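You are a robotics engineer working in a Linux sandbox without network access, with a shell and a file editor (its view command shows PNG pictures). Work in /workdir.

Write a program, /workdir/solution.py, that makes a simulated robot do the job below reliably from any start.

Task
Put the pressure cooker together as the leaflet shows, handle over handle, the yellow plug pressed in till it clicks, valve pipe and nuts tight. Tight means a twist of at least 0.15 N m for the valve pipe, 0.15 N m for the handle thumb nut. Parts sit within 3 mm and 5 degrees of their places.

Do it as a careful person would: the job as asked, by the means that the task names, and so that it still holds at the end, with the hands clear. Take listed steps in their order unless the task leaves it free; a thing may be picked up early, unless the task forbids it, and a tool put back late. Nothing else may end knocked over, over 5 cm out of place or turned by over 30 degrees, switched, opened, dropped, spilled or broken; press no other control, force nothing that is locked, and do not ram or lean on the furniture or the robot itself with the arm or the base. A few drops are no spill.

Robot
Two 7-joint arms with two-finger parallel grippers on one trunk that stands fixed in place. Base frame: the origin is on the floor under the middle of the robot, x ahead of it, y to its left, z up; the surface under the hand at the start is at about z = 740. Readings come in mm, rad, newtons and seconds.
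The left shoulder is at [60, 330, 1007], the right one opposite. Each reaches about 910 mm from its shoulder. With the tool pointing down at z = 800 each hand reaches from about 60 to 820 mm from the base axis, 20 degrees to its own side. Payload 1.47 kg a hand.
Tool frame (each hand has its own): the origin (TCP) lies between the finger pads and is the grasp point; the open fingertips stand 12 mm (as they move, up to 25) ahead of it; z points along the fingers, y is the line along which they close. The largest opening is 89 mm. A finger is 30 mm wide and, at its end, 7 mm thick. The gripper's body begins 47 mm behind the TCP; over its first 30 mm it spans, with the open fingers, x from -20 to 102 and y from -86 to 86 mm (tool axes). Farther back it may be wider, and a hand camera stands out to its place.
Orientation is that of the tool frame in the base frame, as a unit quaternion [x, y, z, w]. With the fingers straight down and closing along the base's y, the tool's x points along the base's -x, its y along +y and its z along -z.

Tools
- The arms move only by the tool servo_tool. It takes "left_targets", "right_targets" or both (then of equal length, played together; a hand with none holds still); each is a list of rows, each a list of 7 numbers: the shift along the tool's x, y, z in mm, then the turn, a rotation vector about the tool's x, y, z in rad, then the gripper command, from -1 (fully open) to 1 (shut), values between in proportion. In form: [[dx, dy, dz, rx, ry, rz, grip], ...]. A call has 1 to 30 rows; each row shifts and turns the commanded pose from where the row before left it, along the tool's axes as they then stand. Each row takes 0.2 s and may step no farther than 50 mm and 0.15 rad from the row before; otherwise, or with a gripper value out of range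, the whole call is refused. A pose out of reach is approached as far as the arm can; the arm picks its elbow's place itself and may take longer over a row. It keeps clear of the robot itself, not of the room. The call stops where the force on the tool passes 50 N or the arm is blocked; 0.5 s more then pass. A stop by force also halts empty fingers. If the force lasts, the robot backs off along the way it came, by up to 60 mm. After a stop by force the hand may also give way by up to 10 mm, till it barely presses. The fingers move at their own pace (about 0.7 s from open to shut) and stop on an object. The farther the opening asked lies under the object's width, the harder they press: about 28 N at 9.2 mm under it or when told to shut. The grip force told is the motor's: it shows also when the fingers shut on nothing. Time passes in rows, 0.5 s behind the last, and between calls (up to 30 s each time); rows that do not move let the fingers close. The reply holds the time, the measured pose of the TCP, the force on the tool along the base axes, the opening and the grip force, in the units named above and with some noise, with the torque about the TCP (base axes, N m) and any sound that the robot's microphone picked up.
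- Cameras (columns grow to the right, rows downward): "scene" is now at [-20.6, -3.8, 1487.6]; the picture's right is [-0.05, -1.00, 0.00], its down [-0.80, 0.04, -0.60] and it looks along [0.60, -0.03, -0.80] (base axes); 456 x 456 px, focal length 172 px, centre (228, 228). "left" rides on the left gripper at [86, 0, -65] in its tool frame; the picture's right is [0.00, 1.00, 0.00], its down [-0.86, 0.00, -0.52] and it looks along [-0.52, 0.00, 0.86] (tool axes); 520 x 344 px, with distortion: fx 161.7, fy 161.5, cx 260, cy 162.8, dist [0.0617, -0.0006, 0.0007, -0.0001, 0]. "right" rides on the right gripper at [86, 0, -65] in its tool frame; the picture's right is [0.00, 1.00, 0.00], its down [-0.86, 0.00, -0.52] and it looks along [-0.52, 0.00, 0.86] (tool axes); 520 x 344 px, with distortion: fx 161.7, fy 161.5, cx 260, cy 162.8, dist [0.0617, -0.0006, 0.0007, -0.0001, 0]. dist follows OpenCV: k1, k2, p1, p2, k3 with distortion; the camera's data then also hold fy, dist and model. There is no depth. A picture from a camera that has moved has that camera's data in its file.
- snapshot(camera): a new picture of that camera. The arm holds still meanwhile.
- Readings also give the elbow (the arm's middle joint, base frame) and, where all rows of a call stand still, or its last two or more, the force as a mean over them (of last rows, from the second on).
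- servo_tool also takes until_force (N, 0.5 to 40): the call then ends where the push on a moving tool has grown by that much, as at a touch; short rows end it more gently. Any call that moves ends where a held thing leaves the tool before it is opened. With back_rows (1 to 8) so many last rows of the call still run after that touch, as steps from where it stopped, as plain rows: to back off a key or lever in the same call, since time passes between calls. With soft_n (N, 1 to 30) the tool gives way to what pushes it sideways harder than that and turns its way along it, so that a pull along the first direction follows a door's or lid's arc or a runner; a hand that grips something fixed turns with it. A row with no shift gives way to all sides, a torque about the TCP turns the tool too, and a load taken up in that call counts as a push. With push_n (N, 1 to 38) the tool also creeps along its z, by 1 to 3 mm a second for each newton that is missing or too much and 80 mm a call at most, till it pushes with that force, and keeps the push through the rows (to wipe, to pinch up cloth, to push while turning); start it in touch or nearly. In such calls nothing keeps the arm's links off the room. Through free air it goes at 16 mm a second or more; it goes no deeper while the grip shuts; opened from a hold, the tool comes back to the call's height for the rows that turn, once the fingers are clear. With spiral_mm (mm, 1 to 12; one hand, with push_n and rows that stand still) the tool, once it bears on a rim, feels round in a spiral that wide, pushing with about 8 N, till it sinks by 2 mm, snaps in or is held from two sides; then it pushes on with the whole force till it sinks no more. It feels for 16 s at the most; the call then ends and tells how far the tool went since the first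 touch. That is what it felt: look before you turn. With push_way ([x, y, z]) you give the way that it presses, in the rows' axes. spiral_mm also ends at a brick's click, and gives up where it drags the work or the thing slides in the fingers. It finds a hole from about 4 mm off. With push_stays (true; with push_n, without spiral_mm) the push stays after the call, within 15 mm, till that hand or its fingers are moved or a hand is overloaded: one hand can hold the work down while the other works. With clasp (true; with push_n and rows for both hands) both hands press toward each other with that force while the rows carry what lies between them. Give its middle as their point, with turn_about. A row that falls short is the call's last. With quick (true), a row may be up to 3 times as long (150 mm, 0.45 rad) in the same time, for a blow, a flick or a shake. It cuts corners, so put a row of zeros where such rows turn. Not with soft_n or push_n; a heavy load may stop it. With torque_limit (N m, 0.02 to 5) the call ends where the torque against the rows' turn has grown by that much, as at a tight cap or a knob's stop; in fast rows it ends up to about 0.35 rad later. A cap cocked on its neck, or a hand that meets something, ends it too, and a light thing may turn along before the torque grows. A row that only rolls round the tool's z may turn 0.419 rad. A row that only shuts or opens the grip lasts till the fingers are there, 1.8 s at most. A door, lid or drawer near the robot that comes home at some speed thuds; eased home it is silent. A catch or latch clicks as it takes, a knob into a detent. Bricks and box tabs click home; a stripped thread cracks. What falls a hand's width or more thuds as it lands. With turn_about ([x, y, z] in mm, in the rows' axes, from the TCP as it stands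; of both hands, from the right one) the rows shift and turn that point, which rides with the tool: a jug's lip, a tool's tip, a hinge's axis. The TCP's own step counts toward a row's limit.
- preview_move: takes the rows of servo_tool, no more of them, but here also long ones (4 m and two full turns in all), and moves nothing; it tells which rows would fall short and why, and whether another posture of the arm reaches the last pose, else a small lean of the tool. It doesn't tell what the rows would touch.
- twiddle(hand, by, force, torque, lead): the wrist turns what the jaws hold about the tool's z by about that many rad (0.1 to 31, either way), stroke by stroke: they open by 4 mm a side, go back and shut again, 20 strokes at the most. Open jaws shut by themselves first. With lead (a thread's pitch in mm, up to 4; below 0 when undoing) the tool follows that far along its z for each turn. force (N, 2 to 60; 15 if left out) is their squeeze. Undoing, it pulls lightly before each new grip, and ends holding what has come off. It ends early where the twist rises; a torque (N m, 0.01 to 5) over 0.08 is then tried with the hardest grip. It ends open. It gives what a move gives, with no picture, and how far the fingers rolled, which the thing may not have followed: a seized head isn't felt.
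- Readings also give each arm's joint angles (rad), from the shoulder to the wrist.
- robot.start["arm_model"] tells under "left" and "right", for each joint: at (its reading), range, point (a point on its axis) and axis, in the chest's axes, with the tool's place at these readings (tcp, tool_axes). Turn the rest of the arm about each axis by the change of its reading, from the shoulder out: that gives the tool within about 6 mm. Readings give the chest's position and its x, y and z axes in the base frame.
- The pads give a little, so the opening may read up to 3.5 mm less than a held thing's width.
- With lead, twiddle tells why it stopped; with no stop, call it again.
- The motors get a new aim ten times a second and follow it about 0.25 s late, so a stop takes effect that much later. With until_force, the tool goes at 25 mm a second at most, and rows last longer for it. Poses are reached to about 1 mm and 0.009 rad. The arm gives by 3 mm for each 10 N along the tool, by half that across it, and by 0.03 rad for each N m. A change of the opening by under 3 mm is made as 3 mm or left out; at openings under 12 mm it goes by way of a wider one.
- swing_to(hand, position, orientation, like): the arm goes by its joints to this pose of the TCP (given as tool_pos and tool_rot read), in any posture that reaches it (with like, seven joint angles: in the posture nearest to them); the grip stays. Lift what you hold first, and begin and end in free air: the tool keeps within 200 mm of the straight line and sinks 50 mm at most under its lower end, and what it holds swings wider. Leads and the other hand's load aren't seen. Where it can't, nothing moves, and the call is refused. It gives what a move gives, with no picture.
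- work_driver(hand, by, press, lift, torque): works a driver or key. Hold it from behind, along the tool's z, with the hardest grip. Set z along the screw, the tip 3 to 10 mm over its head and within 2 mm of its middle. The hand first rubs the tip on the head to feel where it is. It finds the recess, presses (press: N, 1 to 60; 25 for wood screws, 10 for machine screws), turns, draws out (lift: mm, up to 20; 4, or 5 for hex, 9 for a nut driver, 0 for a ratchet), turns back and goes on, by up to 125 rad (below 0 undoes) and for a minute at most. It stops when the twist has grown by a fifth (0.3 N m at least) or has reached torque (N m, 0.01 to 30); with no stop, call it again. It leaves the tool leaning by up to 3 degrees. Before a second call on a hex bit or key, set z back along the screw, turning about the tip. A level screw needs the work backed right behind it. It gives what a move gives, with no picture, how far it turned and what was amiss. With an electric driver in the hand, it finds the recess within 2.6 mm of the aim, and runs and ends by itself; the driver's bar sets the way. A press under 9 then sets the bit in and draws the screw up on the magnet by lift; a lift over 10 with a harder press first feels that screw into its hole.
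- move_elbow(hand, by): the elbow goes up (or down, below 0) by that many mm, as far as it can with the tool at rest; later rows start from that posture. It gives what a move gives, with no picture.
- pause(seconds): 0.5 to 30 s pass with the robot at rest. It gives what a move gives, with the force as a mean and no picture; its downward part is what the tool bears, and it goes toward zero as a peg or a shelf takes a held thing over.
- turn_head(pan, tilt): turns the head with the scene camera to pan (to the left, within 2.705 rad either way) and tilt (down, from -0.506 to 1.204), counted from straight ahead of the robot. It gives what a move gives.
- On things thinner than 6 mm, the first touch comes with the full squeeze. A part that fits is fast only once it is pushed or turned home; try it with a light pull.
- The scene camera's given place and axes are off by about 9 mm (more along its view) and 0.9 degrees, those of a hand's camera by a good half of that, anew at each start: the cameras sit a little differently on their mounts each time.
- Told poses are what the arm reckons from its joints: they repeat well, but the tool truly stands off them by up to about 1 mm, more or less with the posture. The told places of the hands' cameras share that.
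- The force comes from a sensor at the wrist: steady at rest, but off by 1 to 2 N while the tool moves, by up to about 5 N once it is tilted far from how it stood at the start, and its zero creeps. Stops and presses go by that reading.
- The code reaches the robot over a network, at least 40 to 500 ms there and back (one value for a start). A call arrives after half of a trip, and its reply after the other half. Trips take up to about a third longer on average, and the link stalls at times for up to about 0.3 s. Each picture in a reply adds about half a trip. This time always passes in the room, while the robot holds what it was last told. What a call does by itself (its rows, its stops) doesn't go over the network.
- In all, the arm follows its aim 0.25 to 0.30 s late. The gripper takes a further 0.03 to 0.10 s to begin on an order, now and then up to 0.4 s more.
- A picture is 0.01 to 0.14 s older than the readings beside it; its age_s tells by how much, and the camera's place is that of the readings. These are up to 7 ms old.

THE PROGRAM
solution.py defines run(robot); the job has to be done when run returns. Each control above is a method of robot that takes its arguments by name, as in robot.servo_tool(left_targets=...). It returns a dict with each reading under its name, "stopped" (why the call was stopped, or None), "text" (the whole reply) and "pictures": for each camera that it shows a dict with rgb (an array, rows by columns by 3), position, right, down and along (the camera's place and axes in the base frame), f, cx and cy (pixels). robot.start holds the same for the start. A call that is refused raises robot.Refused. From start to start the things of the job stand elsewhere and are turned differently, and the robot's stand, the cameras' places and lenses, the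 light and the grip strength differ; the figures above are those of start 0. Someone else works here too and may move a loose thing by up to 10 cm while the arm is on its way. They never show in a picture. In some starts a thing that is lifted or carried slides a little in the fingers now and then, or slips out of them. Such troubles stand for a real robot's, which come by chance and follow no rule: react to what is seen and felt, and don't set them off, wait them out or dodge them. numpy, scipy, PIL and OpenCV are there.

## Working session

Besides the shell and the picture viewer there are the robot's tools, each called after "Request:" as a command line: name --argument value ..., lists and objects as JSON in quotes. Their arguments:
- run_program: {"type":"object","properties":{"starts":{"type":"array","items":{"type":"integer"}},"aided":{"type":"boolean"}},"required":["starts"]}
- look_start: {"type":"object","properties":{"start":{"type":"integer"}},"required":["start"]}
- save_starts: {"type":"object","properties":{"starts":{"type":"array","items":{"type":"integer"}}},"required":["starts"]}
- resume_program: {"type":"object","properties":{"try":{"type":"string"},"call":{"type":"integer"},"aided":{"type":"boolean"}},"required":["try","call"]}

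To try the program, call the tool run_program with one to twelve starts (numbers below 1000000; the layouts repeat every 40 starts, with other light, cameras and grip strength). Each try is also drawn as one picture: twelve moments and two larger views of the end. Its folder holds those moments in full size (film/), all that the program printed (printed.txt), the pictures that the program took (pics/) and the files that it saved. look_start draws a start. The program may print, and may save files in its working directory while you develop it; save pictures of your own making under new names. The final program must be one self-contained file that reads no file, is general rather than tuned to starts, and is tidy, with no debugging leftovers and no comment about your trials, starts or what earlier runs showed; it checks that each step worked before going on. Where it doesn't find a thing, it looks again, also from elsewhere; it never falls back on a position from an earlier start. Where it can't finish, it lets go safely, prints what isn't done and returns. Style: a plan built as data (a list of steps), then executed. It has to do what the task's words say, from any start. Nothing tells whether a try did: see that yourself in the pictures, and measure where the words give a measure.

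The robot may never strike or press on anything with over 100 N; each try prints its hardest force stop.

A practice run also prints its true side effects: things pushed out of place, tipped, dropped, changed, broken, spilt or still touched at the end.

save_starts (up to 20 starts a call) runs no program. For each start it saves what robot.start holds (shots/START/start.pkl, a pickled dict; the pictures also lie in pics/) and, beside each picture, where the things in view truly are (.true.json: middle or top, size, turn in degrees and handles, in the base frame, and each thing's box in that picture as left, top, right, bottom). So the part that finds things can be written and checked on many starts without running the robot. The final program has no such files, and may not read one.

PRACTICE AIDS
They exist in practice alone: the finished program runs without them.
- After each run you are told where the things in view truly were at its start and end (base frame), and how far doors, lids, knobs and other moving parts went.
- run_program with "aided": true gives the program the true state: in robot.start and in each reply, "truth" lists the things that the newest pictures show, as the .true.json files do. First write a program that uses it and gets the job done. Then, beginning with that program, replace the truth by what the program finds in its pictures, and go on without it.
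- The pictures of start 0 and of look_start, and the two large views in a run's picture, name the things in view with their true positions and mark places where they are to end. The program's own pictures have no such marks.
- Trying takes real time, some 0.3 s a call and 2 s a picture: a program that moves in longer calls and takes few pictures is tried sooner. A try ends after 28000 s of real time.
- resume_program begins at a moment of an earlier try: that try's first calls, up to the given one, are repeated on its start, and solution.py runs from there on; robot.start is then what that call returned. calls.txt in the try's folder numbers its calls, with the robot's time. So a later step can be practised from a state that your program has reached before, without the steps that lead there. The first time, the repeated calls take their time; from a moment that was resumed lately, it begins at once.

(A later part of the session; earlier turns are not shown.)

```bash
cd /workdir; cat src/e_find.py src/m_arm.py
```

```text
# ---------------------------------------------------------------- finding things in pictures

WORK_AREA = vec(340, -640), vec(930, 680)


def in_work_area(pts):
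    return ((pts[..., :2] > WORK_AREA[0]) & (pts[..., :2] < WORK_AREA[1])).all(-1)


def tinted(view, tint):
    """Which pixels have this tint."""
    if tint not in view.masks:
        on_table = in_work_area(view.ground(TABLE + 8))
        mask = tint(cv2.GaussianBlur(view.rgb, (0, 0), 0.7), np.median(view.rgb[on_table | ~on_table.any()], 0))
        view.masks[tint] = cv2.morphologyEx(mask.astype(np.uint8), cv2.MORPH_CLOSE, np.ones((3, 3))) > 0
    return view.masks[tint]


def faces(kind, pose, pts, eye):
    """Which of the points the thing at pose hides from eye with its tinted solids, and which with the others."""
    solids = kind.solids[kind.telling]
    coloured, whole = hidden(solids, pose, pts, eye), hidden(kind.solids, pose, pts, eye)
    if (pose.inverse() @ eye)[2] < solids[0].low:
        coloured &= ~hidden(set(kind.solids) - set(solids), pose, pts, eye)
    return coloured, whole & ~coloured


def coverage(view, kind, pose):
    """The share of the thing's tinted faces, at pose, that have their tint in the view."""
    uv = np.maximum(np.nan_to_num(view.project(pose @ wireframe(kind.solids[kind.telling]))), 0).astype(int)
    (left, top), (right, bottom) = uv.min(0), uv.max(0) + 2
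    inside = faces(kind, pose, view.ground(TABLE - 5)[top:bottom, left:right], view.camera.p)[0]
    return float(tinted(view, kind.tint)[top:bottom, left:right][inside].sum() / max(inside.sum(), 40))


def blobs(view, tint, areas, covers=()):
    """The pixel places of each patch of this tint that shows whole, and the area of the table that it covers."""
    ground = view.ground(TABLE + 8)
    on_table = in_work_area(ground)
    count, labels = cv2.connectedComponents(tinted(view, tint).astype(np.uint8))
    footprint = np.abs(np.cross(*np.gradient(ground, axis=(0, 1)))[..., 2])
    sizes = np.bincount(labels.ravel(), footprint.ravel())
    patches = [(labels == k, sizes[k]) for k in range(1, count) if areas[0] < sizes[k] < areas[1]]
    return [(np.argwhere(patch)[:, ::-1], size) for patch, size in patches
            if on_table[patch].all() and view.shows(ground[patch], covers).mean() > 0.97]


def resting(kind, axes):
    """The pose with these axes in which a small part rests over the origin."""
    pts = wireframe(kind.solids) @ axes.T
    low, high = pts.min(0), pts.max(0)
    return Pose(-vec(*(low + high)[:2] / 2, low[2]), axes)


@lru_cache
def attitudes(kind):
    """The ways a small part can rest: standing, on its head, on its side or, the pipe, tipped onto its stem."""
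    if kind.height < kind.body.outer:
        return [[Pose()]]
    return [[resting(kind, turn(Z * yaw) @ turn(Y * rad(tilt))) for yaw in degrees(0, 345 * (tilt % 180 > 0), 15)]
            for tilt in (0, 90, 180) + (116,) * (kind is PIPE)]


def is_lying(thing):
    return abs(thing.pose.R[2, 2]) < 0.5


Match = namedtuple("Match", "gain full thing")
RIM_LEVEL = {yellow: 0.56, blue: 0.12, black: 0.25}  # where a part's true rim lies in its blurred mask
LEEWAY = 12
PATCH = np.stack(np.meshgrid(*[np.arange(-30.0 - LEEWAY, 31 + LEEWAY)] * 2, 0.0), -1)[:, :, 0]


def evidence(view, p, tint):
    """A patch of the floor behind a part at p, and how much each of its points speaks for this tint and for steel."""
    patch = view.on_level(view.project(p + Z * 10)[None], p[2] - 1)[0] + PATCH
    uv = view.project(patch)
    soft, level = cv2.GaussianBlur(tinted(view, tint).astype(np.float32), (0, 0), 1), RIM_LEVEL[tint]
    own = np.interp(sample(soft, uv), (level - 0.12, level + 0.12), (0, 1))
    steel = sample(tinted(view, grey).astype(np.float32), uv) * (1 - own)
    votes = np.array([2 * own - 1, steel + 0.45 * own - 0.15]) * view.shows(patch)
    return patch[LEEWAY:-LEEWAY, LEEWAY:-LEEWAY], votes.astype(np.float32)


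def match_shapes(views, p, tint):
    """For each part of this tint and each way it can rest near p, the pose that explains most of the views.

    Gives the area that it explains, the area that it should, and the part; the best comes first.
    """
    patches, matches = [evidence(view, p, tint) for view in views], []

    def match(kind, pose):
        gains, full = 0, 0
        for view, (patch, votes) in zip(views, patches):
            for vote, face, worth in zip(votes, faces(kind, pose, patch, view.camera.p), (1, 0.5)):
                gains = gains + cv2.matchTemplate(vote, face.astype(np.float32), cv2.TM_CCORR)
                full += worth * face.sum()
        shift = PATCH[30:-30, 30:-30].reshape(-1, 3)[gains.argmax()]
        return Match(gains.max() * (1 if pose.tilt < 0.1 else 0.96), full, Thing(kind, pose.shifted(0.92 * shift)))

    for kind in (kind for kind in SMALL if kind.tint is tint):
        for group in attitudes(kind):
            matches.append(max((match(kind, attitude.shifted(p)) for attitude in group), key=lambda found: found.gain))
    return sorted(matches, key=lambda found: -found.gain)


def small_parts(view, on_floor, covers, within):
    """The small parts that lie within this distance of the camera's foot."""
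    matches, found = [], []
    for tint in (yellow, blue, black, grey):
        for blob, area in blobs(view, tint, (80, 1500), covers):
            p = view.on_level(blob.mean(0)[None], TABLE + 12)[0]
            if norm((p - view.camera.p)[:2]) < within:
                match = match_shapes([view], on_floor(p), black if tint is grey else tint)[0]
                matches += [match] * bool(match.gain > 0.35 * max(match.full, area))
    for match in sorted(matches, key=lambda match: -match.gain):
        if all(norm(match.thing.middle - other.middle) > 14 for other in found):
            found.append(match.thing)
    return found


def identify(views, p, tint):
    """The small part near p whose tint and edges fit the close views best."""
    def rated(match):
        kind, pose = match.thing.kind, match.thing.pose
        pose, share = fit(views, kind.solids, pose, LEVEL_TURNED if is_lying(match.thing) else LEVEL, (1.6, 1.2),
                          pivot=Z * kind.height / 2)
        return match.gain * (0.6 + share), Thing(kind, pose)

    return max(map(rated, match_shapes(views, p, tint)), key=lambda rating: rating[0])[1]


def spot_gasket(view, z):
    """Where most red pixels lie on a circle of the gasket's size, and the share of it that they cover."""
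    ground = view.ground(z + 6)
    red = ground[in_work_area(ground) & (redness(view.rgb) > 0.25)][:, :2]
    if len(red) < 50:
        return None, 0.0
    rim = circle(np.zeros(3), 89.5)[0][:, :2]
    centres = (red[::1 + len(red) // 400, None] + rim).reshape(-1, 2)
    votes, xs, ys = np.histogram2d(*centres.T, [np.arange(a, b, 4) for a, b in zip(*WORK_AREA)])
    i, j = np.unravel_index(cv2.GaussianBlur(votes, (0, 0), 1).argmax(), votes.shape)
    centre = vec(xs[i] + 2, ys[j] + 2, z)
    return Pose(centre), float(np.mean(norm(rim[:, None] + centre[:2] - red, axis=-1).min(1) < 6))


def on_axis(solids):
    return tuple(solid for solid in solids if isinstance(solid, Tube) and not solid.x)


def spot_turn(view, thing, pose, covers=(), bias=0.0):
    """The pose turned about its axis so that what is off the thing's axis shows best, and how well it does.

    bias is the score by which a far turn has to beat those near the present one.
    """
    boxes = tuple(solid for solid in thing.solids if isinstance(solid, Box))
    rods = [tuple(solid for solid in thing.solids if isinstance(solid, Tube) and side * solid.x > 0) for side in (-1, 1)]
    covers = [(on_axis(thing.solids), pose), *covers]
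    scores = np.mean([score_turns(view, group, pose, covers) for group in (boxes, *rods) if group], 0)
    if thing.kind.tint:
        scores *= [[0.3 + 0.7 * coverage(view, thing.kind, pose @ upright(np.zeros(3), angle))] for angle in TURNS.mean(1)]
    choice = np.argmax(scores + bias * (np.abs(TURNS) < 0.14))
    return pose @ upright(np.zeros(3), TURNS.flat[choice]), float(scores.flat[choice])


def spot_round(view, kind, z, covers=()):
    """The pose of the pot or lid whose rim and handle show best, and how well."""
    rim = kind.solids[:2]
    places = [Pose((x, y, z)) for x in np.arange(480, 861, 95.0) for y in np.arange(-240, 561, 100.0)]
    pose, score = search(view, rim, places, 50, 3, covers, 60)
    return spot_turn(view, Thing(kind, pose), search(view, rim, [pose], 4, 1, covers)[0], covers)[0], score


def spot_tilt(views, lid):
    """The pose of a lid that may lie askew near where it was, and the share of its edges that show there."""
    rim, level = on_axis(lid.solids), upright(lid.pose.p, lid.pose.yaw)
    starts = [level] + [level @ Pose(Z * 40 * tilt, turn(toward(way) * tilt))
                        for tilt in (0.1, 0.2, 0.3) for way in degrees(0, 315, 45)]
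    fits = [fit(views, rim, search(views[-1], rim, [start], 45, 3, count=120)[0], LOOSE * (np.arange(6) < 5), (4, 2.5, 1.5))
            for start in starts]
    pose = max(fits, key=lambda found: found[1])[0]
    pose = max((spot_turn(view, lid, pose, bias=0.06) for view in views), key=lambda found: found[1])[0]
    return fit(views, lid.solids, pose, LOOSE)


def spot_handle(view, on_floor, covers=()):
    """The pose of the long black bar, with its holes where they show, and how well it fits."""
    best = (None, 0.0)
    for blob, _ in blobs(view, black, (2000, 9000), covers):
        pts = view.on_level(blob.astype(float), on_floor(view.on_level(blob.mean(0)[None], TABLE + 12)[0])[2] + 12)
        along = np.linalg.svd(pts - pts.mean(0), full_matrices=False)[2][0]
        ends = np.percentile((pts - pts.mean(0)) @ along, (0.5, 99.5))
        middle = pts.mean(0) + along * ends.mean() - Z * 12
        if abs(np.ptp(ends) - 152) > 60:
            continue
        ways = []
        for way in (along, -along):
            poses = [upright(middle, heading(way) + yaw) @ Pose(-158 * X) for yaw in degrees(-12, 12, 2)]
            pose = search(view, HANDLE.solids, poses, 30, 1.5, covers, 150)[0]
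            pose, share = fit([view], HANDLE.solids, pose, LEVEL_TURNED, covers=covers, pivot=X * 158)
            holes, plain = (sample(view.rgb, view.project(pose @ np.array([(x, 0, TAB_TOP - 1) for x in xs])))
                            for xs in (STUDS_X, (108, 122)))
            ways.append((norm(holes - plain, axis=1).sum(), pose, share))
        best = max(best, max(ways, key=lambda way: way[0])[1:], key=lambda found: found[1])
    return best


def spot_tray(view, kind, near, span, covers):
    """The pose of the tray whose middle lies within span of near."""
    poses = [upright((near[0], near[1], TABLE), yaw) for yaw in degrees(-24, 24, 2)]
    pose = search(view, kind.solids, poses, span, min(4, span / 6), covers, 70)[0]
    return fit([view], kind.solids, pose, LEVEL_TURNED, covers=covers)[0]


# ---------------------------------------------------------------- arms

DOWN = np.diag([-1.0, 1.0, -1.0])
STIFFNESS = 1.5
SHOULDERS = {"left": vec(60, 330, 1007), "right": vec(60, -330, 1007)}


class Trouble(Exception):
    """A step did not go as it should."""


def pointing_down(yaw, lean=0.0):
    """Tool axes with the camera looking toward yaw, and the fingers down but swung by lean to the camera's side."""
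    return turn(Z * yaw) @ DOWN @ turn(Y * lean)


def camera_at(eye, yaw, lean=0.0):
    """The tool pose that puts the camera at eye."""
    axes = pointing_down(yaw, lean)
    return Pose(eye - axes @ CAMERAS["right"].p, axes)


class Arm:
    """One arm: its readings, the pose last commanded, and moves in base coordinates."""

    def __init__(self, robot, readings, side):
        self.robot, self.readings, self.side = robot, readings, side
        self.shoulder, self.sense = SHOULDERS[side], 1 if side == "right" else -1
        self.aim, self.grip = self.tool, -1.0
        self.mount, self.clicks = np.zeros(6), 0

    def read(self, name):
        return np.array(self.readings[f"{self.side}_{name}"], float)

    @property
    def tool(self):
        return Pose(self.read("tool_pos"), Rotation.from_quat(self.read("tool_rot")).as_matrix())

    @property
    def opening(self):
        return float(self.read("gripper_width"))

    def call(self, name, **options):
        try:
            reply = getattr(self.robot, name)(**options)
        except self.robot.Refused as refusal:
            raise Trouble(f"the robot refused: {refusal}")
        self.readings.update(reply)
        self.clicks += "snap" in str(reply.get("heard"))
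        return reply

    def bearing(self, p):
        return heading(p - self.shoulder)

    def roll(self, pose):
        """The last joint's angle at this pose, from the middle of its range, with the elbow up."""
        return wrap(self.bearing(pose.p) - heading(pose.R[:, 1]) - np.pi / 2)

    def slack(self, pose):
        """How far the arm is from being stretched out at this pose."""
        axis = pose.R[:, 2]
        wrist = pose.p - 247 * axis - self.shoulder
        return 648 - norm(wrist - 76 * unit(wrist - axis * (wrist @ axis)))

    def within_reach(self, pose):
        """The pose, drawn in toward the shoulder if the arm would be stretched out there."""
        inward = -toward(self.bearing(pose.p))
        poses = [pose.shifted(inward * by) for by in range(0, 200, 5)]
        return next((near for near in poses if self.slack(near) > 5), pose)

    def is_at(self, pose):
        off = pose.inverse() @ self.tool
        return norm(off.p) < 5 and norm(rotvec(off.R)) < 0.06

    def is_plain(self):
        """Whether the elbow is up and the wrist is bent the usual way."""
        joints = self.read("joint angles")
        return max(abs(self.sense * joints[0] - self.bearing(self.tool.p)), abs(joints[4])) < 1.5 and joints[5] > 0

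    def way_between(self, start, goal, step):
        """Poses along the straight way to goal, rolling the way that the last joint allows."""
        normal = np.cross(start.R[:, 2], goal.R[:, 2])
        swing = unit(normal) * np.arctan2(norm(normal), start.R[:, 2] @ goal.R[:, 2])
        twist = heading((start.R.T @ turn(-swing) @ goal.R)[:, 0])
        plain = start.R[2, 2] < -0.85 and self.is_plain()
        joint = self.sense * self.read("joint angles")[6] if plain else self.roll(start)
        wanted = self.roll(goal) - joint - wrap(self.bearing(goal.p) - self.bearing(start.p))
        twist = wanted + wrap(twist - wanted)
        count = int(np.ceil(max(norm(goal.p - start.p) / step, np.hypot(norm(swing), twist) / 0.14, 1)))
        return [Pose(start.p + s * (goal.p - start.p), turn(s * swing) @ start.R @ turn(Z * s * twist))
                for s in np.arange(1, count + 1) / count]

    def follow(self, poses, **options):
        """Go through the poses, one row each. Returns the last reply."""
        for first in range(0, len(poses), 30):
            rows = []
            for pose in poses[first:first + 30]:
                change, self.aim = self.aim.inverse() @ pose, pose
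                rows.append([float(v) for v in (*change.p, *rotvec(change.R), self.grip)])
            reply = self.call("servo_tool", **{f"{self.side}_targets": rows}, **options)
            if reply["stopped"] or not (options or self.is_at(self.aim)):
                self.aim = self.tool
                break
            off = self.aim.inverse() @ self.tool
            self.aim = self.tool if options else self.aim.nudged(0.25 * np.r_[off.p, rotvec(off.R)])
        return reply

    def approach(self, *goals, step=45.0):
        """Go through free air by way of the goals, as far as the arm reaches."""
        poses = [self.aim]
        for goal in goals:
            poses += self.way_between(poses[-1], goal, step)
        stopped = self.follow(poses[1:])["stopped"]
        if stopped:
            raise Trouble(f"the {self.side} arm did not get through: {stopped}")

    def move(self, *goals, step=45.0):
        self.approach(*goals, step=step)
        if not self.is_at(goals[-1]):
            raise Trouble(f"the {self.side} arm fell short")

    def swing(self, goal):
        """Go to goal by the joints, into the plain posture with the elbow up. Tells whether there was a way."""
        like = [self.sense * self.bearing(goal.p), 0, 0, 1.9, 0, 1.3, self.sense * self.roll(goal)]
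        self.approach(self.aim.shifted(Z * 60))
        try:
            self.call("swing_to", hand=self.side, position=self.within_reach(goal.shifted(Z * 60)).p.tolist(),
                      orientation=Rotation.from_matrix(goal.R).as_quat().tolist(), like=[float(angle) for angle in like])
        except Trouble:
            return False
        self.aim = self.tool
        self.approach(goal)
        return True

    def set_opening(self, opening):
        self.grip = float(np.clip(1 - 2 * opening / FULL_OPENING, -1, 1))
        return self.follow([self.aim])

    def settle(self, goal, within=0.4):
        """Go to goal, and correct a few times for what the arm stays off it sideways."""
        self.move(goal)
        for _ in range(4):
            off = (goal.p - self.tool.p) * (1, 1, 0)
            if norm(off) < within:
                break
            self.follow([self.aim.shifted(0.8 * off)])

    def touch(self, way, force, step=1.5):
        """Go along way till the push has grown by force. Tells whether it has."""
        reply = self.follow(self.way_between(self.aim, self.aim.shifted(way), step), until_force=force)
        return bool(reply["stopped"])

    def spin(self, angle, step, **options):
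        """Roll about the tool's z, by step in each row."""
        angles = np.linspace(0, angle, int(np.ceil(abs(angle) / step)) + 1)[1:]
        return self.follow([self.aim @ upright(np.zeros(3), angle) for angle in angles], **options)

    def creep(self, angle):
        """Roll by one small step. Returns the torque on the tool about the vertical."""
        self.spin(angle, angle)
        return self.read("wrist_torque")[2]

    def ease(self):
        """Take off the push that a pressing call has left."""
        for _ in range(4):
            push = self.read("force")[2]
            if push < 1.5:
                break
            self.follow([self.aim.shifted(Z * push / STIFFNESS)])
        self.aim = self.tool

    def twist(self):
        """The torque on the tool about the vertical, as a mean of a few readings."""
        torques = []
        for _ in range(3):
            self.call("pause", seconds=0.5)
            torques.append(self.read("wrist_torque")[2])
        return float(np.mean(torques))

    def look(self):
        """A view from the hand, once it has come to rest."""
        self.call("pause", seconds=0.5)
        picture = self.robot.snapshot(camera=self.side)["pictures"][self.side]
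        return View(picture, self.mount, self.side, self.opening)
```

```bash
cd /workdir; cat src/n_bench.py
```

```text
# ---------------------------------------------------------------- the bench: what is where, and how to get there

PARKING = {"left": vec(400, 450, 1020), "right": vec(400, -450, 1020)}
STATIONS = (("left", vec(620, 330, 1120)), ("right", vec(620, -320, 1120)), ("right", vec(640, 0, 1150)))
STATION_SHIFTS = (vec(0, 0, 0), vec(-90, 70, -20), vec(70, -70, -20))
GAUGE_VIEWS = ((110, (-40, 0, 0)), (250, (-40, 0, 0)), (180, (-120, 70, 10)), (180, (-120, -70, 10)), (180, (-100, 0, 90)))
MOST_ROLL = 2.35


def best(options, merit, lack):
    """The option of the highest merit, which must not be below zero."""
    merits = [merit(option) for option in options]
    if not merits or max(merits) < 0:
        raise Trouble(lack)
    return options[int(np.argmax(merits))]


def apart(p, q):
    return float(norm((p - q)[:2]))


def from_path(p, a, b):
    """The level distance of p from the straight way between a and b."""
    way = (b - a)[:2]
    return apart(p, a + (b - a) * np.clip((p - a)[:2] @ way / (way @ way + 1e-9), 0, 1))


class Bench:
    """The two arms, and the things on the table as last seen."""

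    def __init__(self, robot):
        readings = dict(robot.start)
        self.arms = {side: Arm(robot, readings, side) for side in SHOULDERS}
        self.things = []
        self.fitted = []
        self.barred = []
        self.load = None
        self.view = None

    def all_of(self, *kinds):
        return [thing for thing in self.things if thing.kind in kinds]

    def one(self, kind):
        return next(iter(self.all_of(kind)), None)

    def put(self, kind, pose):
        """Note the pose of a thing of which there is only one."""
        if self.one(kind) is None:
            self.things.append(Thing(kind, pose))
        self.one(kind).pose = pose

    def covers(self, but=None):
        return [(thing.solids, thing.pose) for thing in self.all_of(POT, LID) if thing is not but]

    def on_floor(self, p):
        """The point under p on the table, a tray or the washer's stand."""
        on_tray = any((np.abs(tray.pose.inverse() @ p)[:2] < (163, 113)).all() for tray in self.all_of(*TRAYS))
        on_stand = any(apart(rests.pose @ WASHER_STAND, p) < 11 for rests in self.all_of(RESTS))
        return vec(p[0], p[1], TABLE + TRAY_FLOOR * on_tray + STAND * on_stand)

    # Room for the hand

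    def fitness(self, arm, pose, opening, but=None):
        """Up to 10: how well the arm reaches pose and the hand has room there. Below zero it does not."""
        merit = min(10, arm.slack(pose) / 3, 20 * (MOST_ROLL - abs(arm.roll(pose))))
        if any(norm(pose.p - other.p) < 15 and norm(rotvec(other.R.T @ pose.R)) < 0.6 for other in self.barred):
            merit = min(merit, 0.1)
        hand = hand_solids(opening) + CAMERA_AND_WRIST
        for thing in self.things:
            if merit > 0 and thing is not but and apart(thing.middle, pose.p) < 330:
                merit = min(merit, separation(hand, pose, thing.solids, thing.pose, 12.0) - 1.5)
        return merit

    def nearest_arm(self, p):
        return self.arms["left" if p[1] > 170 else "right"]

    def bulk(self, arm, pose):
        """How far the hand at pose, with what it holds, reaches below the TCP and sideways."""
        pts = np.array([vec(0, 0, -28 if pose.R[2, 2] < -0.85 else -50), vec(105, 0, 0)])
        if self.load and self.load.arm is arm:
            pts = np.r_[pts, (pose @ self.load.held) @ wireframe(self.load.thing.solids) - pose.p]
        return -pts[:, 2].min(), norm(pts[:, :2], axis=1).max()

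    def travel(self, arm, goal):
        """Bring the hand to goal over all that lies between."""
        for other in self.arms.values():
            if other is not arm and apart(other.aim.p, goal.p) < 480:
                self.park(other)
        start, level = arm.aim, TABLE + 60
        if apart(start.p, goal.p) < 25 and norm(rotvec(start.R.T @ goal.R)) < 0.15:
            return arm.move(goal)
        hang, radius = np.maximum(self.bulk(arm, start), self.bulk(arm, goal))
        pot = self.one(POT)
        if pot is None or any(from_path(pot.pose @ (X * x), start.p, goal.p) < reach + radius
                              for x, reach in ((0, 110), (150, 30), (220, 30))):
            level = 10 + max([TABLE + 130] + [(pose @ wireframe(solids))[:, 2].max() for solids, pose in self.covers()])
        up, over = (arm.within_reach(pose.shifted(Z * max(level + hang - pose.p[2], 0))) for pose in (start, goal))
        arm.approach(*((up, over) if arm.is_plain() else (up,)))
        if not (arm.is_at(over) or arm.swing(over)):
            arm.approach(over)
            if not (arm.is_at(over) or arm.swing(over)):
                raise Trouble(f"the {arm.side} arm finds no way")
        if norm(over.p - goal.p) > 0 or not arm.is_at(goal):
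            arm.move(goal)

    def park(self, arm):
        if norm(arm.aim.p - PARKING[arm.side]) > 10:
            arm.approach(arm.aim.shifted(Z * max(990 - arm.aim.p[2], 0)), Pose(PARKING[arm.side], pointing_down(np.pi)))

    # Looking

    def look_over(self, arm, p, height, yaw=np.pi):
        """A view down on p, as near to this height and yaw as the hand finds room."""
        def pose_of(option):
            more, turned, lean = option
            return camera_at(p + Z * (height + more) - toward(yaw + turned) * (20 - height * np.tan(lean)),
                             yaw + turned, lean)

        options = sorted(product((0, 30, 60, 120), degrees(-180, 150, 30), (0, rad(25))),
                         key=lambda option: option[0] + 20 * abs(option[1]) + 150 * option[2])
        for pose in map(pose_of, options):
            if self.fitness(arm, pose, arm.opening) > 5:
                self.travel(arm, pose)
                self.view = arm.look()
                return self.view
        raise Trouble("there is no room to look from")

    def note_small_parts(self, view, within):
        """Put what the view shows of the small parts in place of what was known there."""
        found = small_parts(view, self.on_floor, self.covers(), within)
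        for thing in self.all_of(*SMALL):
            in_sight = apart(thing.middle, view.camera.p) < within - 10 and view.shows(
                circle(thing.middle, 24)[0], self.covers()).all()
            if in_sight or any(apart(thing.middle, other.middle) < 16 for other in found):
                self.things.remove(thing)
        found = [thing for thing in found if all(apart(thing.middle, pot.pose.p) > 95 for pot in self.all_of(POT))]
        self.things += found
        return found

    def survey(self, shift=STATION_SHIFTS[0]):
        """Look over the whole table, and note all that is not yet part of the cooker."""
        views = []
        for side, eye in STATIONS:
            self.travel(self.arms[side], camera_at(eye + shift, np.pi, rad(20)))
            views.append(self.arms[side].look())
        left, right, middle = views

        def note(kind, findings, least):
            pose, merit = max(findings, key=lambda finding: finding[1])
            if merit > least:
                self.put(kind, pose)

        if LID in self.fitted:
            pose, score = spot_round(middle, LID, TABLE + LID_SEAT)
            if score > 0.2 and apart(pose.p, self.one(LID).pose.p) > 20:
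                self.put(LID, pose)
                self.one(POT).pose.p = pose.p - Z * LID_SEAT
        else:
            note(POT, [spot_round(middle, POT, TABLE)], 0.2)
            note(LID, [spot_round(left, LID, TABLE + TRAY_FLOOR, self.covers(self.one(LID)))], 0.2)
        if GASKET not in self.fitted:
            note(GASKET, [spot_gasket(view, TABLE + z) for view in (right, middle) for z in (TRAY_FLOOR + STAND, FLANGE)], 0.4)
        for tray, view, kind in zip(TRAYS, (right, left), (GASKET, LID)):
            if self.one(tray):
                self.put(tray, spot_tray(view, tray, self.one(tray).pose.p, 12, self.covers()))
            elif self.one(kind):
                self.put(tray, spot_tray(view, tray, self.one(kind).pose.p - X * 45, 100, self.covers()))
        if self.one(TRAYS[0]):
            self.put(RESTS, self.one(TRAYS[0]).pose)
        if HANDLE not in self.fitted:
            note(HANDLE, [spot_handle(view, self.on_floor, self.covers()) for view in (left, middle)], 0.1)
        for view in (left, middle, right):
            self.note_small_parts(view, 330)

    def track(self, view, thing, all_round=False):
        """Correct the thing's pose from a close view; with all_round, that of a pot or lid which may have been moved.

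        Returns how far it stands or is turned from where it was thought to be; endlessly far if it does not show.
        """
        covers, pivot = self.covers(thing) * (LID not in self.fitted), X * 158 * (thing.kind is HANDLE)
        if thing.kind is GASKET:
            pose, misfit = fit_ring([view], thing.pose, False)
            shows = misfit < 0.6
        elif all_round:
            pose = thing.pose
            for span, step in ((108, 3), (4, 1)):
                pose = search(view, on_axis(thing.solids), [pose], span, step, covers, 250)[0]
            pose, score = spot_turn(view, thing, pose, covers, 0.06)
            pose, share = fit([view], thing.solids, pose, LEVEL_TURNED, covers=covers)
            shows = share > 0.42 and score > 0.1
        else:
            turned = [thing.pose @ upright(pivot, yaw) @ Pose(-pivot) for yaw in degrees(-8, 8, 2)]
            pose = search(view, thing.solids, turned, 7.5, 1.25, covers, 250)[0]
            pose, share = fit([view], thing.solids, pose, LEVEL_TURNED, covers=covers, pivot=pivot)
            shows = share > 0.35
        if not shows:
            return np.inf
        moved = max(apart(pose @ pivot, thing.pose @ pivot), 50 * abs(wrap(pose.yaw - thing.pose.yaw)) * all_round)
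        thing.pose = pose
        if thing.kind is LID and LID in self.fitted:
            self.one(POT).pose = Pose(pose.p - Z * LID_SEAT, self.one(POT).pose.R)
        return moved

    def look_across(self, arm, thing, p, height):
        """A view down on p with the thing's length across the picture, where it is widest."""
        yaws = thing.pose.yaw + vec(1, -1) * np.pi / 2
        return self.look_over(arm, p, height, min(yaws, key=lambda yaw: abs(arm.roll(Pose(p, pointing_down(yaw))))))

    def look_round(self, arm, p):
        """Views down on p from three sides."""
        return [self.look_over(arm, p, 190, arm.bearing(p) + np.pi + side) for side in (2, -2, 0)]

    def inspect_small(self, arm, thing):
        """Look at a small part from above and from the side."""
        p, thing.inspected = thing.middle, True
        views = [self.look_over(arm, p, 135)]
        thing = min(self.note_small_parts(views[0], 150), key=lambda other: apart(other.middle, p), default=None)
        if thing is None or apart(thing.middle, p) > 20:
            return None
        poses = [arm.aim @ Pose((0, side, -height)) for height in (0, 35) for side in (-105, 105)]
        poses = [pose for pose in poses if self.fitness(arm, pose, arm.opening) > 5 and not any(
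            hidden(*cover, circle(thing.middle, 20)[0], (pose @ CAMERAS[arm.side]).p).any() for cover in self.covers())]
        if poses:
            self.travel(arm, poses[0])
            views.append(arm.look())
        seen = identify(views, self.on_floor(thing.middle), thing.kind.tint)
        thing.kind, thing.pose, thing.inspected = seen.kind, seen.pose, True
        return thing

    def inspect(self, arm, thing):
        """Look closely at the thing. Returns it as it is seen now, or None."""
        if thing.kind in SMALL:
            return self.inspect_small(arm, thing)
        if thing.kind is GASKET:
            pose, misfit = fit_ring(self.look_round(arm, thing.middle), thing.pose, True)
            thing.pose = pose if misfit < 0.6 else thing.pose
            return thing if misfit < 0.6 else None
        if thing.kind is HANDLE:
            view = self.look_across(arm, thing, thing.middle, 190)
            thing.pose = spot_handle(view, self.on_floor, self.covers())[0] or thing.pose
        else:
            view = self.look_across(arm, thing, thing.pose @ vec(55, 0, LIP if thing.kind is POT else 15), 200)
        return thing if self.track(view, thing, thing.kind in (POT, LID)) < 25 else None

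    def find(self, kind, arm=None):
        """A thing of this kind, freshly seen from near. Where it is not found, the table is looked over anew."""
        for shift in (*STATION_SHIFTS, None):
            for _ in range(5 if kind in SMALL else 2):
                alike = [thing for thing in self.all_of(*SMALL) if thing.kind.tint is kind.tint and not thing.inspected]
                thing = self.one(kind) or next(iter(alike), None)
                thing = thing and self.inspect(arm or self.nearest_arm(thing.middle), thing)
                if thing and thing.kind is kind:
                    return thing
            if shift is not None:
                self.survey(shift)
        raise Trouble(f"the {kind.name} was not found")

    def gauge(self, arm, ring):
        """Find how the hand's camera truly sits, from five views of the gasket at ring. Returns its place."""
        views = []
        for yaw, offset in GAUGE_VIEWS:
            poses = [Pose(ring + Z * height + offset, pointing_down(rad(yaw))) for height in range(85, 200, 20)]
            self.travel(arm, next((pose for pose in poses if self.fitness(arm, pose, arm.opening) > 8), poses[-1]))
            views.append(arm.look())
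        mount, ring, misfit = solve_mount(views, ring)
        if misfit > 0.4:
            raise Trouble("the views of the gasket do not agree")
        arm.mount = mount
        return ring
```

```bash
cd /workdir; cat src/o_hands.py
```

```text
# ---------------------------------------------------------------- taking things up and setting them down

HOVER = 32.0
PECKS = 24
SPOTS = np.array([(x, y, 0) for x, y in product(np.arange(-4, 4.1, 0.2), repeat=2)])

Grip = namedtuple("Grip", "pose opening width")
Load = namedtuple("Load", "arm thing grip held")


def tips_at(p, axes, width):
    """The tool pose with these axes that has the middle of the fingertips at p, when they hold this width."""
    return Pose(p - axes[:, 2] * tip_length(width), axes)


def ready_grips(thing):
    """Grips on a small part from which it can be set on its seat: they leave its lower end free."""
    kind, axis = thing.kind, thing.pose.R[:, 2]
    if axis[2] < -0.2:
        return []
    if is_lying(thing):
        lean = rad(8)
        tips = thing.pose @ (Z * (kind.hold + FINGER)) + Z * (FINGER * np.sin(lean) - kind.body.outer)
        poses = [tips_at(tips, pointing_down(heading(-axis), -lean), kind.width)]
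    else:
        poses = [tips_at(thing.pose @ (Z * kind.hold), pointing_down(yaw), kind.width) for yaw in degrees(0, 345, 15)]
    return [Grip(pose, kind.width + room, kind.width) for pose in poses for room in (16, 9)]


def laying_axes(thing, grip):
    """The tool's axes for laying the part down from this grip: as it was or, if it was head down, on its side."""
    x, _, z = grip.pose.R.T @ thing.pose.R[:, 2]
    return grip.pose.R if thing.pose.R[2, 2] > -0.2 else pointing_down(0, np.arctan(z / (x or 1e-9)))


def spare_grips(thing):
    """Grips on a small part that are only good for laying it elsewhere."""
    kind, lying, grips = thing.kind, is_lying(thing), []
    centre = thing.pose @ (Z * (kind.body.low + kind.body.high) / 2)
    floor = (thing.pose @ wireframe(kind.solids))[:, 2].min()
    heights = floor, floor + TRAY_RIM - TRAY_FLOOR + 0.8
    for turned, lean, side, z in product(degrees(0, 330, 90 if lying else 30), degrees(-24, 24, 12), (-8, 0, 8), heights):
        axes = pointing_down(heading(thing.pose.R[:, 2 if lying else 0]) + turned, lean)
        endwise = lying and abs(np.sin(turned)) > 0.5
        width, p = (kind.height, thing.middle) if endwise else (kind.width, centre)
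        if side * lean >= 0 and (kind is not PIPE if endwise else z < centre[2] - 0.7):
            tips = vec(p[0], p[1], z + FINGER * abs(np.sin(lean))) + side * unit(axes[:, 0] * (1, 1, 0))
            grips.append(Grip(tips_at(tips, axes, width), width + 10, width))
    return [grip for grip in grips if -0.45 < laying_axes(thing, grip)[2, 0] < 0.93]


class Hands(Bench):
    """The bench, with ways to take things up and to set them down."""

    def grip_merit(self, arm, thing, grip):
        on_stand = thing.kind is WASHER and thing.pose.p[2] > TABLE + TRAY_FLOOR + 1
        if on_stand and abs(np.sin(2 * (grip.pose.yaw - self.one(RESTS).pose.yaw))) > 0.28:
            return -1  # the fingers would ride up on the stand's corners
        merit = self.fitness(arm, grip.pose, grip.opening, thing)
        if merit > 0 and not on_stand:
            merit = min(merit, self.fitness(arm, grip.pose, grip.width, thing) + 1)
        return merit if merit < 0 else (min(merit, 6) + 0.2 * min(grip.opening - grip.width, 16)
                                        + 1 + np.cos(grip.pose.yaw) + 20 * (1 - grip.pose.R[2, 2]))

    def grip_for(self, arm, thing, grips, move):
        """The grip that has most room both where the thing lies and where the move takes it."""
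        def merit(grip):
            there = self.fitness(arm, move @ grip.pose, grip.opening, thing)
            return min(self.grip_merit(arm, thing, grip), 2 * there) * (1 + 0.001 * there)

        return best(grips, merit, f"there is no room to take the {thing.kind.name}")

    def still_there(self, view, thing, within):
        if thing.kind in SMALL:
            return coverage(view, thing.kind, thing.pose) > 0.5
        return self.track(view, Thing(thing.kind, thing.pose, thing.mounted)) < within

    def take(self, arm, thing, grip):
        """Close the hand on the thing. Returns the thing's pose in the tool frame."""
        arm.set_opening(grip.opening)
        self.travel(arm, grip.pose.shifted(Z * HOVER))
        if not self.still_there(arm.look(), thing, max(4.5, 0.3 * (grip.opening - grip.width))):
            raise Trouble(f"the {thing.kind.name} is no longer where it was seen")
        arm.touch(-Z * (HOVER - 3), 5, 5)
        if arm.tool.p[2] > grip.pose.p[2] + 6:
            self.barred.append(grip.pose)
            raise Trouble(f"the fingers met something on their way to the {thing.kind.name}")
        arm.settle(grip.pose.shifted(Z * 3), 0.4 if thing.kind in SMALL else 1.0)
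        if is_lying(thing) or thing.kind is WASHER:
            arm.touch(-Z * 6, 3)  # down to the floor, or past the washer's underside
        else:
            arm.touch(-Z * 3, 4)
        arm.set_opening(0)
        if abs(arm.opening - grip.width) > 2.5:
            self.barred.append(grip.pose)
            raise Trouble(f"the fingers missed the {thing.kind.name}")
        held = arm.tool.inverse() @ thing.pose
        return held.shifted((grip.pose.inverse() @ thing.pose).p[1] * Y - held.p[1] * Y)

    def pick(self, arm, thing, grip):
        """Take the thing and lift it clear."""
        self.load = Load(arm, thing, grip, self.take(arm, thing, grip))
        self.things.remove(thing)
        arm.move(arm.aim.shifted(Z * 25), step=10)
        self.check_load()

    def is_held(self):
        return self.load.arm.opening > self.load.grip.width - 2.5

    def check_load(self):
        if not self.is_held():
            raise Trouble(f"the {self.load.thing.kind.name} slipped out of the fingers")

    def carry(self, pose, to):
        """Bring what is held to pose, over the thing to, and see that both are as they should be."""
        arm, thing, grip, held = self.load
        self.travel(arm, pose @ held.inverse())
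        self.check_load()
        view = arm.look()
        view.covers.append((thing.solids, pose))
        if thing.kind is not LID and not self.still_there(view, to, 9):
            raise Trouble(f"the {to.kind.name} is no longer where it was seen")

    def let_go(self, arm, opening):
        self.load = None
        arm.set_opening(opening)
        arm.move(arm.aim.shifted(Z * 30), step=15)

    def lay_down(self, pose):
        """Set what is held down at pose."""
        arm, thing, grip, held = self.load
        self.travel(arm, (pose @ held.inverse()).shifted(Z * 15))
        arm.touch(-Z * 20, 3)
        self.things.append(Thing(thing.kind, pose, thing.mounted))
        self.let_go(arm, grip.opening)

    def drag(self, thing, grips, goal):
        """Slide the thing to goal, by the best of the grips, which are given in its own frame."""
        start = thing.pose
        angle = wrap(goal.yaw - start.yaw)
        angles = [angle] + [angle - np.sign(angle) * 2 * np.pi] * (abs(angle) > 2.4)

        def way(angle, count):
            return [upright(start.p + share * (goal.p - start.p), start.yaw + share * angle)
                    for share in np.linspace(0, 1, count)]

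        def merit(option):
            arm, grip, angle = option
            poses = [pose @ grip.pose for pose in way(angle, 9)]
            rolls = np.unwrap([arm.roll(pose) for pose in poses])
            room = min(20 * (MOST_ROLL - np.abs(rolls).max()), *(arm.slack(pose.shifted(Z * HOVER)) / 3 for pose in poses))
            return room if room < 0 else min(room, 12) + 6 * (grip.width > 20) + (arm is self.arms["right"])

        arm, grip, angle = best(list(product(self.arms.values(), grips, angles)), merit, f"the {thing.kind.name} is out of reach")
        self.take(arm, thing, grip._replace(pose=start @ grip.pose))
        held = thing.pose.inverse() @ arm.aim
        arm.follow([pose @ held for pose in way(angle, int(max(apart(goal.p, start.p) / 10, abs(angle) / 0.06)) + 3)])
        end = arm.tool @ held.inverse()
        thing.pose = upright((*end.p[:2], start.p[2]), end.yaw)
        self.let_go(arm, grip.opening)

    def best_grip(self, arm, thing, grips):
        """The grip that has most room, or None."""
        merits = [self.grip_merit(arm, thing, grip) for grip in grips]
        return grips[int(np.argmax(merits))] if max(merits, default=-1) > 0 else None

    def make_room(self, arm, thing):
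        """Shift the part or, where the fingers do not get at it, one of its neighbours."""
        near = [other for other in self.all_of(*SMALL) if apart(other.middle, thing.middle) < 75]
        for other in sorted(near, key=lambda other: apart(other.middle, thing.middle)):
            other = other if other is thing else self.inspect(arm, other)
            grip = other and self.best_grip(arm, other, spare_grips(other))
            if grip:
                return self.shift(arm, other, grip)
        raise Trouble(f"the fingers do not get at the {thing.kind.name}")

    def shift(self, arm, thing, grip):
        """Lay a small part where, and turned so that, a ready grip has room."""
        tray, held = self.one(TRAYS[0]).pose, grip.pose.inverse() @ thing.pose
        rest = resting(thing.kind, laying_axes(thing, grip) @ held.R)
        poses = [upright(tray @ vec(x, y, TRAY_FLOOR), yaw) @ rest
                 for x, y, yaw in product(range(-120, 71, 38), (-66, -22, 22, 66), degrees(0, 330, 30))]

        def merit(pose):
            laid, tool = Thing(thing.kind, pose), pose @ held.inverse()
            ready = min(ready_grips(laid), key=lambda ready: abs(arm.roll(ready.pose)))
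            if (max(abs(arm.roll(ready.pose)) + 0.5, abs(arm.roll(tool))) > MOST_ROLL
                    or any(apart(other.middle, laid.middle) < 45 for other in self.all_of(*SMALL) if other is not thing)):
                return -1
            room = min(self.fitness(arm, tool, grip.opening, thing), self.fitness(arm, ready.pose, ready.opening, thing))
            return room * (2 - abs(arm.roll(ready.pose)) / 3 - apart(laid.middle, thing.middle) / 1000)

        pose = best(poses, merit, f"there is no room to lay the {thing.kind.name} down")
        self.pick(arm, thing, grip)
        self.lay_down(pose)

    def fetch(self, kind):
        """Take up a small part of this kind."""
        for _ in range(4):
            thing = self.find(kind)
            arm = self.nearest_arm(thing.middle)
            grip = self.best_grip(arm, thing, ready_grips(thing))
            if grip:
                return self.pick(arm, thing, grip)
            self.make_room(arm, thing)
        raise Trouble(f"the {kind.name} could not be taken up")

    def insert(self, pose, seat):
        """Lower what is held to pose, trying the likeliest spots round about till it has entered the seat."""
        arm, goal = self.load.arm, pose @ self.load.held.inverse()
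        odds = np.exp(-norm(SPOTS, axis=1))
        height = seat.mouth + 6
        for _ in range(PECKS):
            arm.settle(goal.shifted(SPOTS[odds.argmax()] + Z * height), 0.3)
            arm.touch(-Z * (height + 3), seat.push)
            self.check_load()
            off = arm.tool.p - goal.p
            if off[2] < seat.mouth - seat.entry:
                return off[2]
            odds *= 1 - 0.95 * np.exp(-(norm(SPOTS[:, :2] - off[:2], axis=1) / seat.play) ** 4)
            height = max(off[2], seat.mouth) + 2.5
            arm.move(arm.aim.shifted(Z * (height - off[2])))
        raise Trouble(f"the {seat.kind.name} did not go on its seat")

    def back_off(self):
        """Put back what is held, and bring both hands into free air."""
        for arm in self.arms.values():
            arm.aim = arm.tool
        if self.load and self.is_held() and not self.load.arm.touch(Z * 20, 12, 4):
            self.lay_down(self.load.thing.pose)
        self.load = None
        for arm in self.arms.values():
            if arm.grip > 0.9:
                arm.set_opening(min(arm.opening + 12, FULL_OPENING))
            if arm.aim.p[2] < 960:
                arm.approach(arm.aim.shifted(Z * 50 - arm.aim.R[:, 2] * 30 * (arm.aim.R[2, 2] < -0.5)), step=20)
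```

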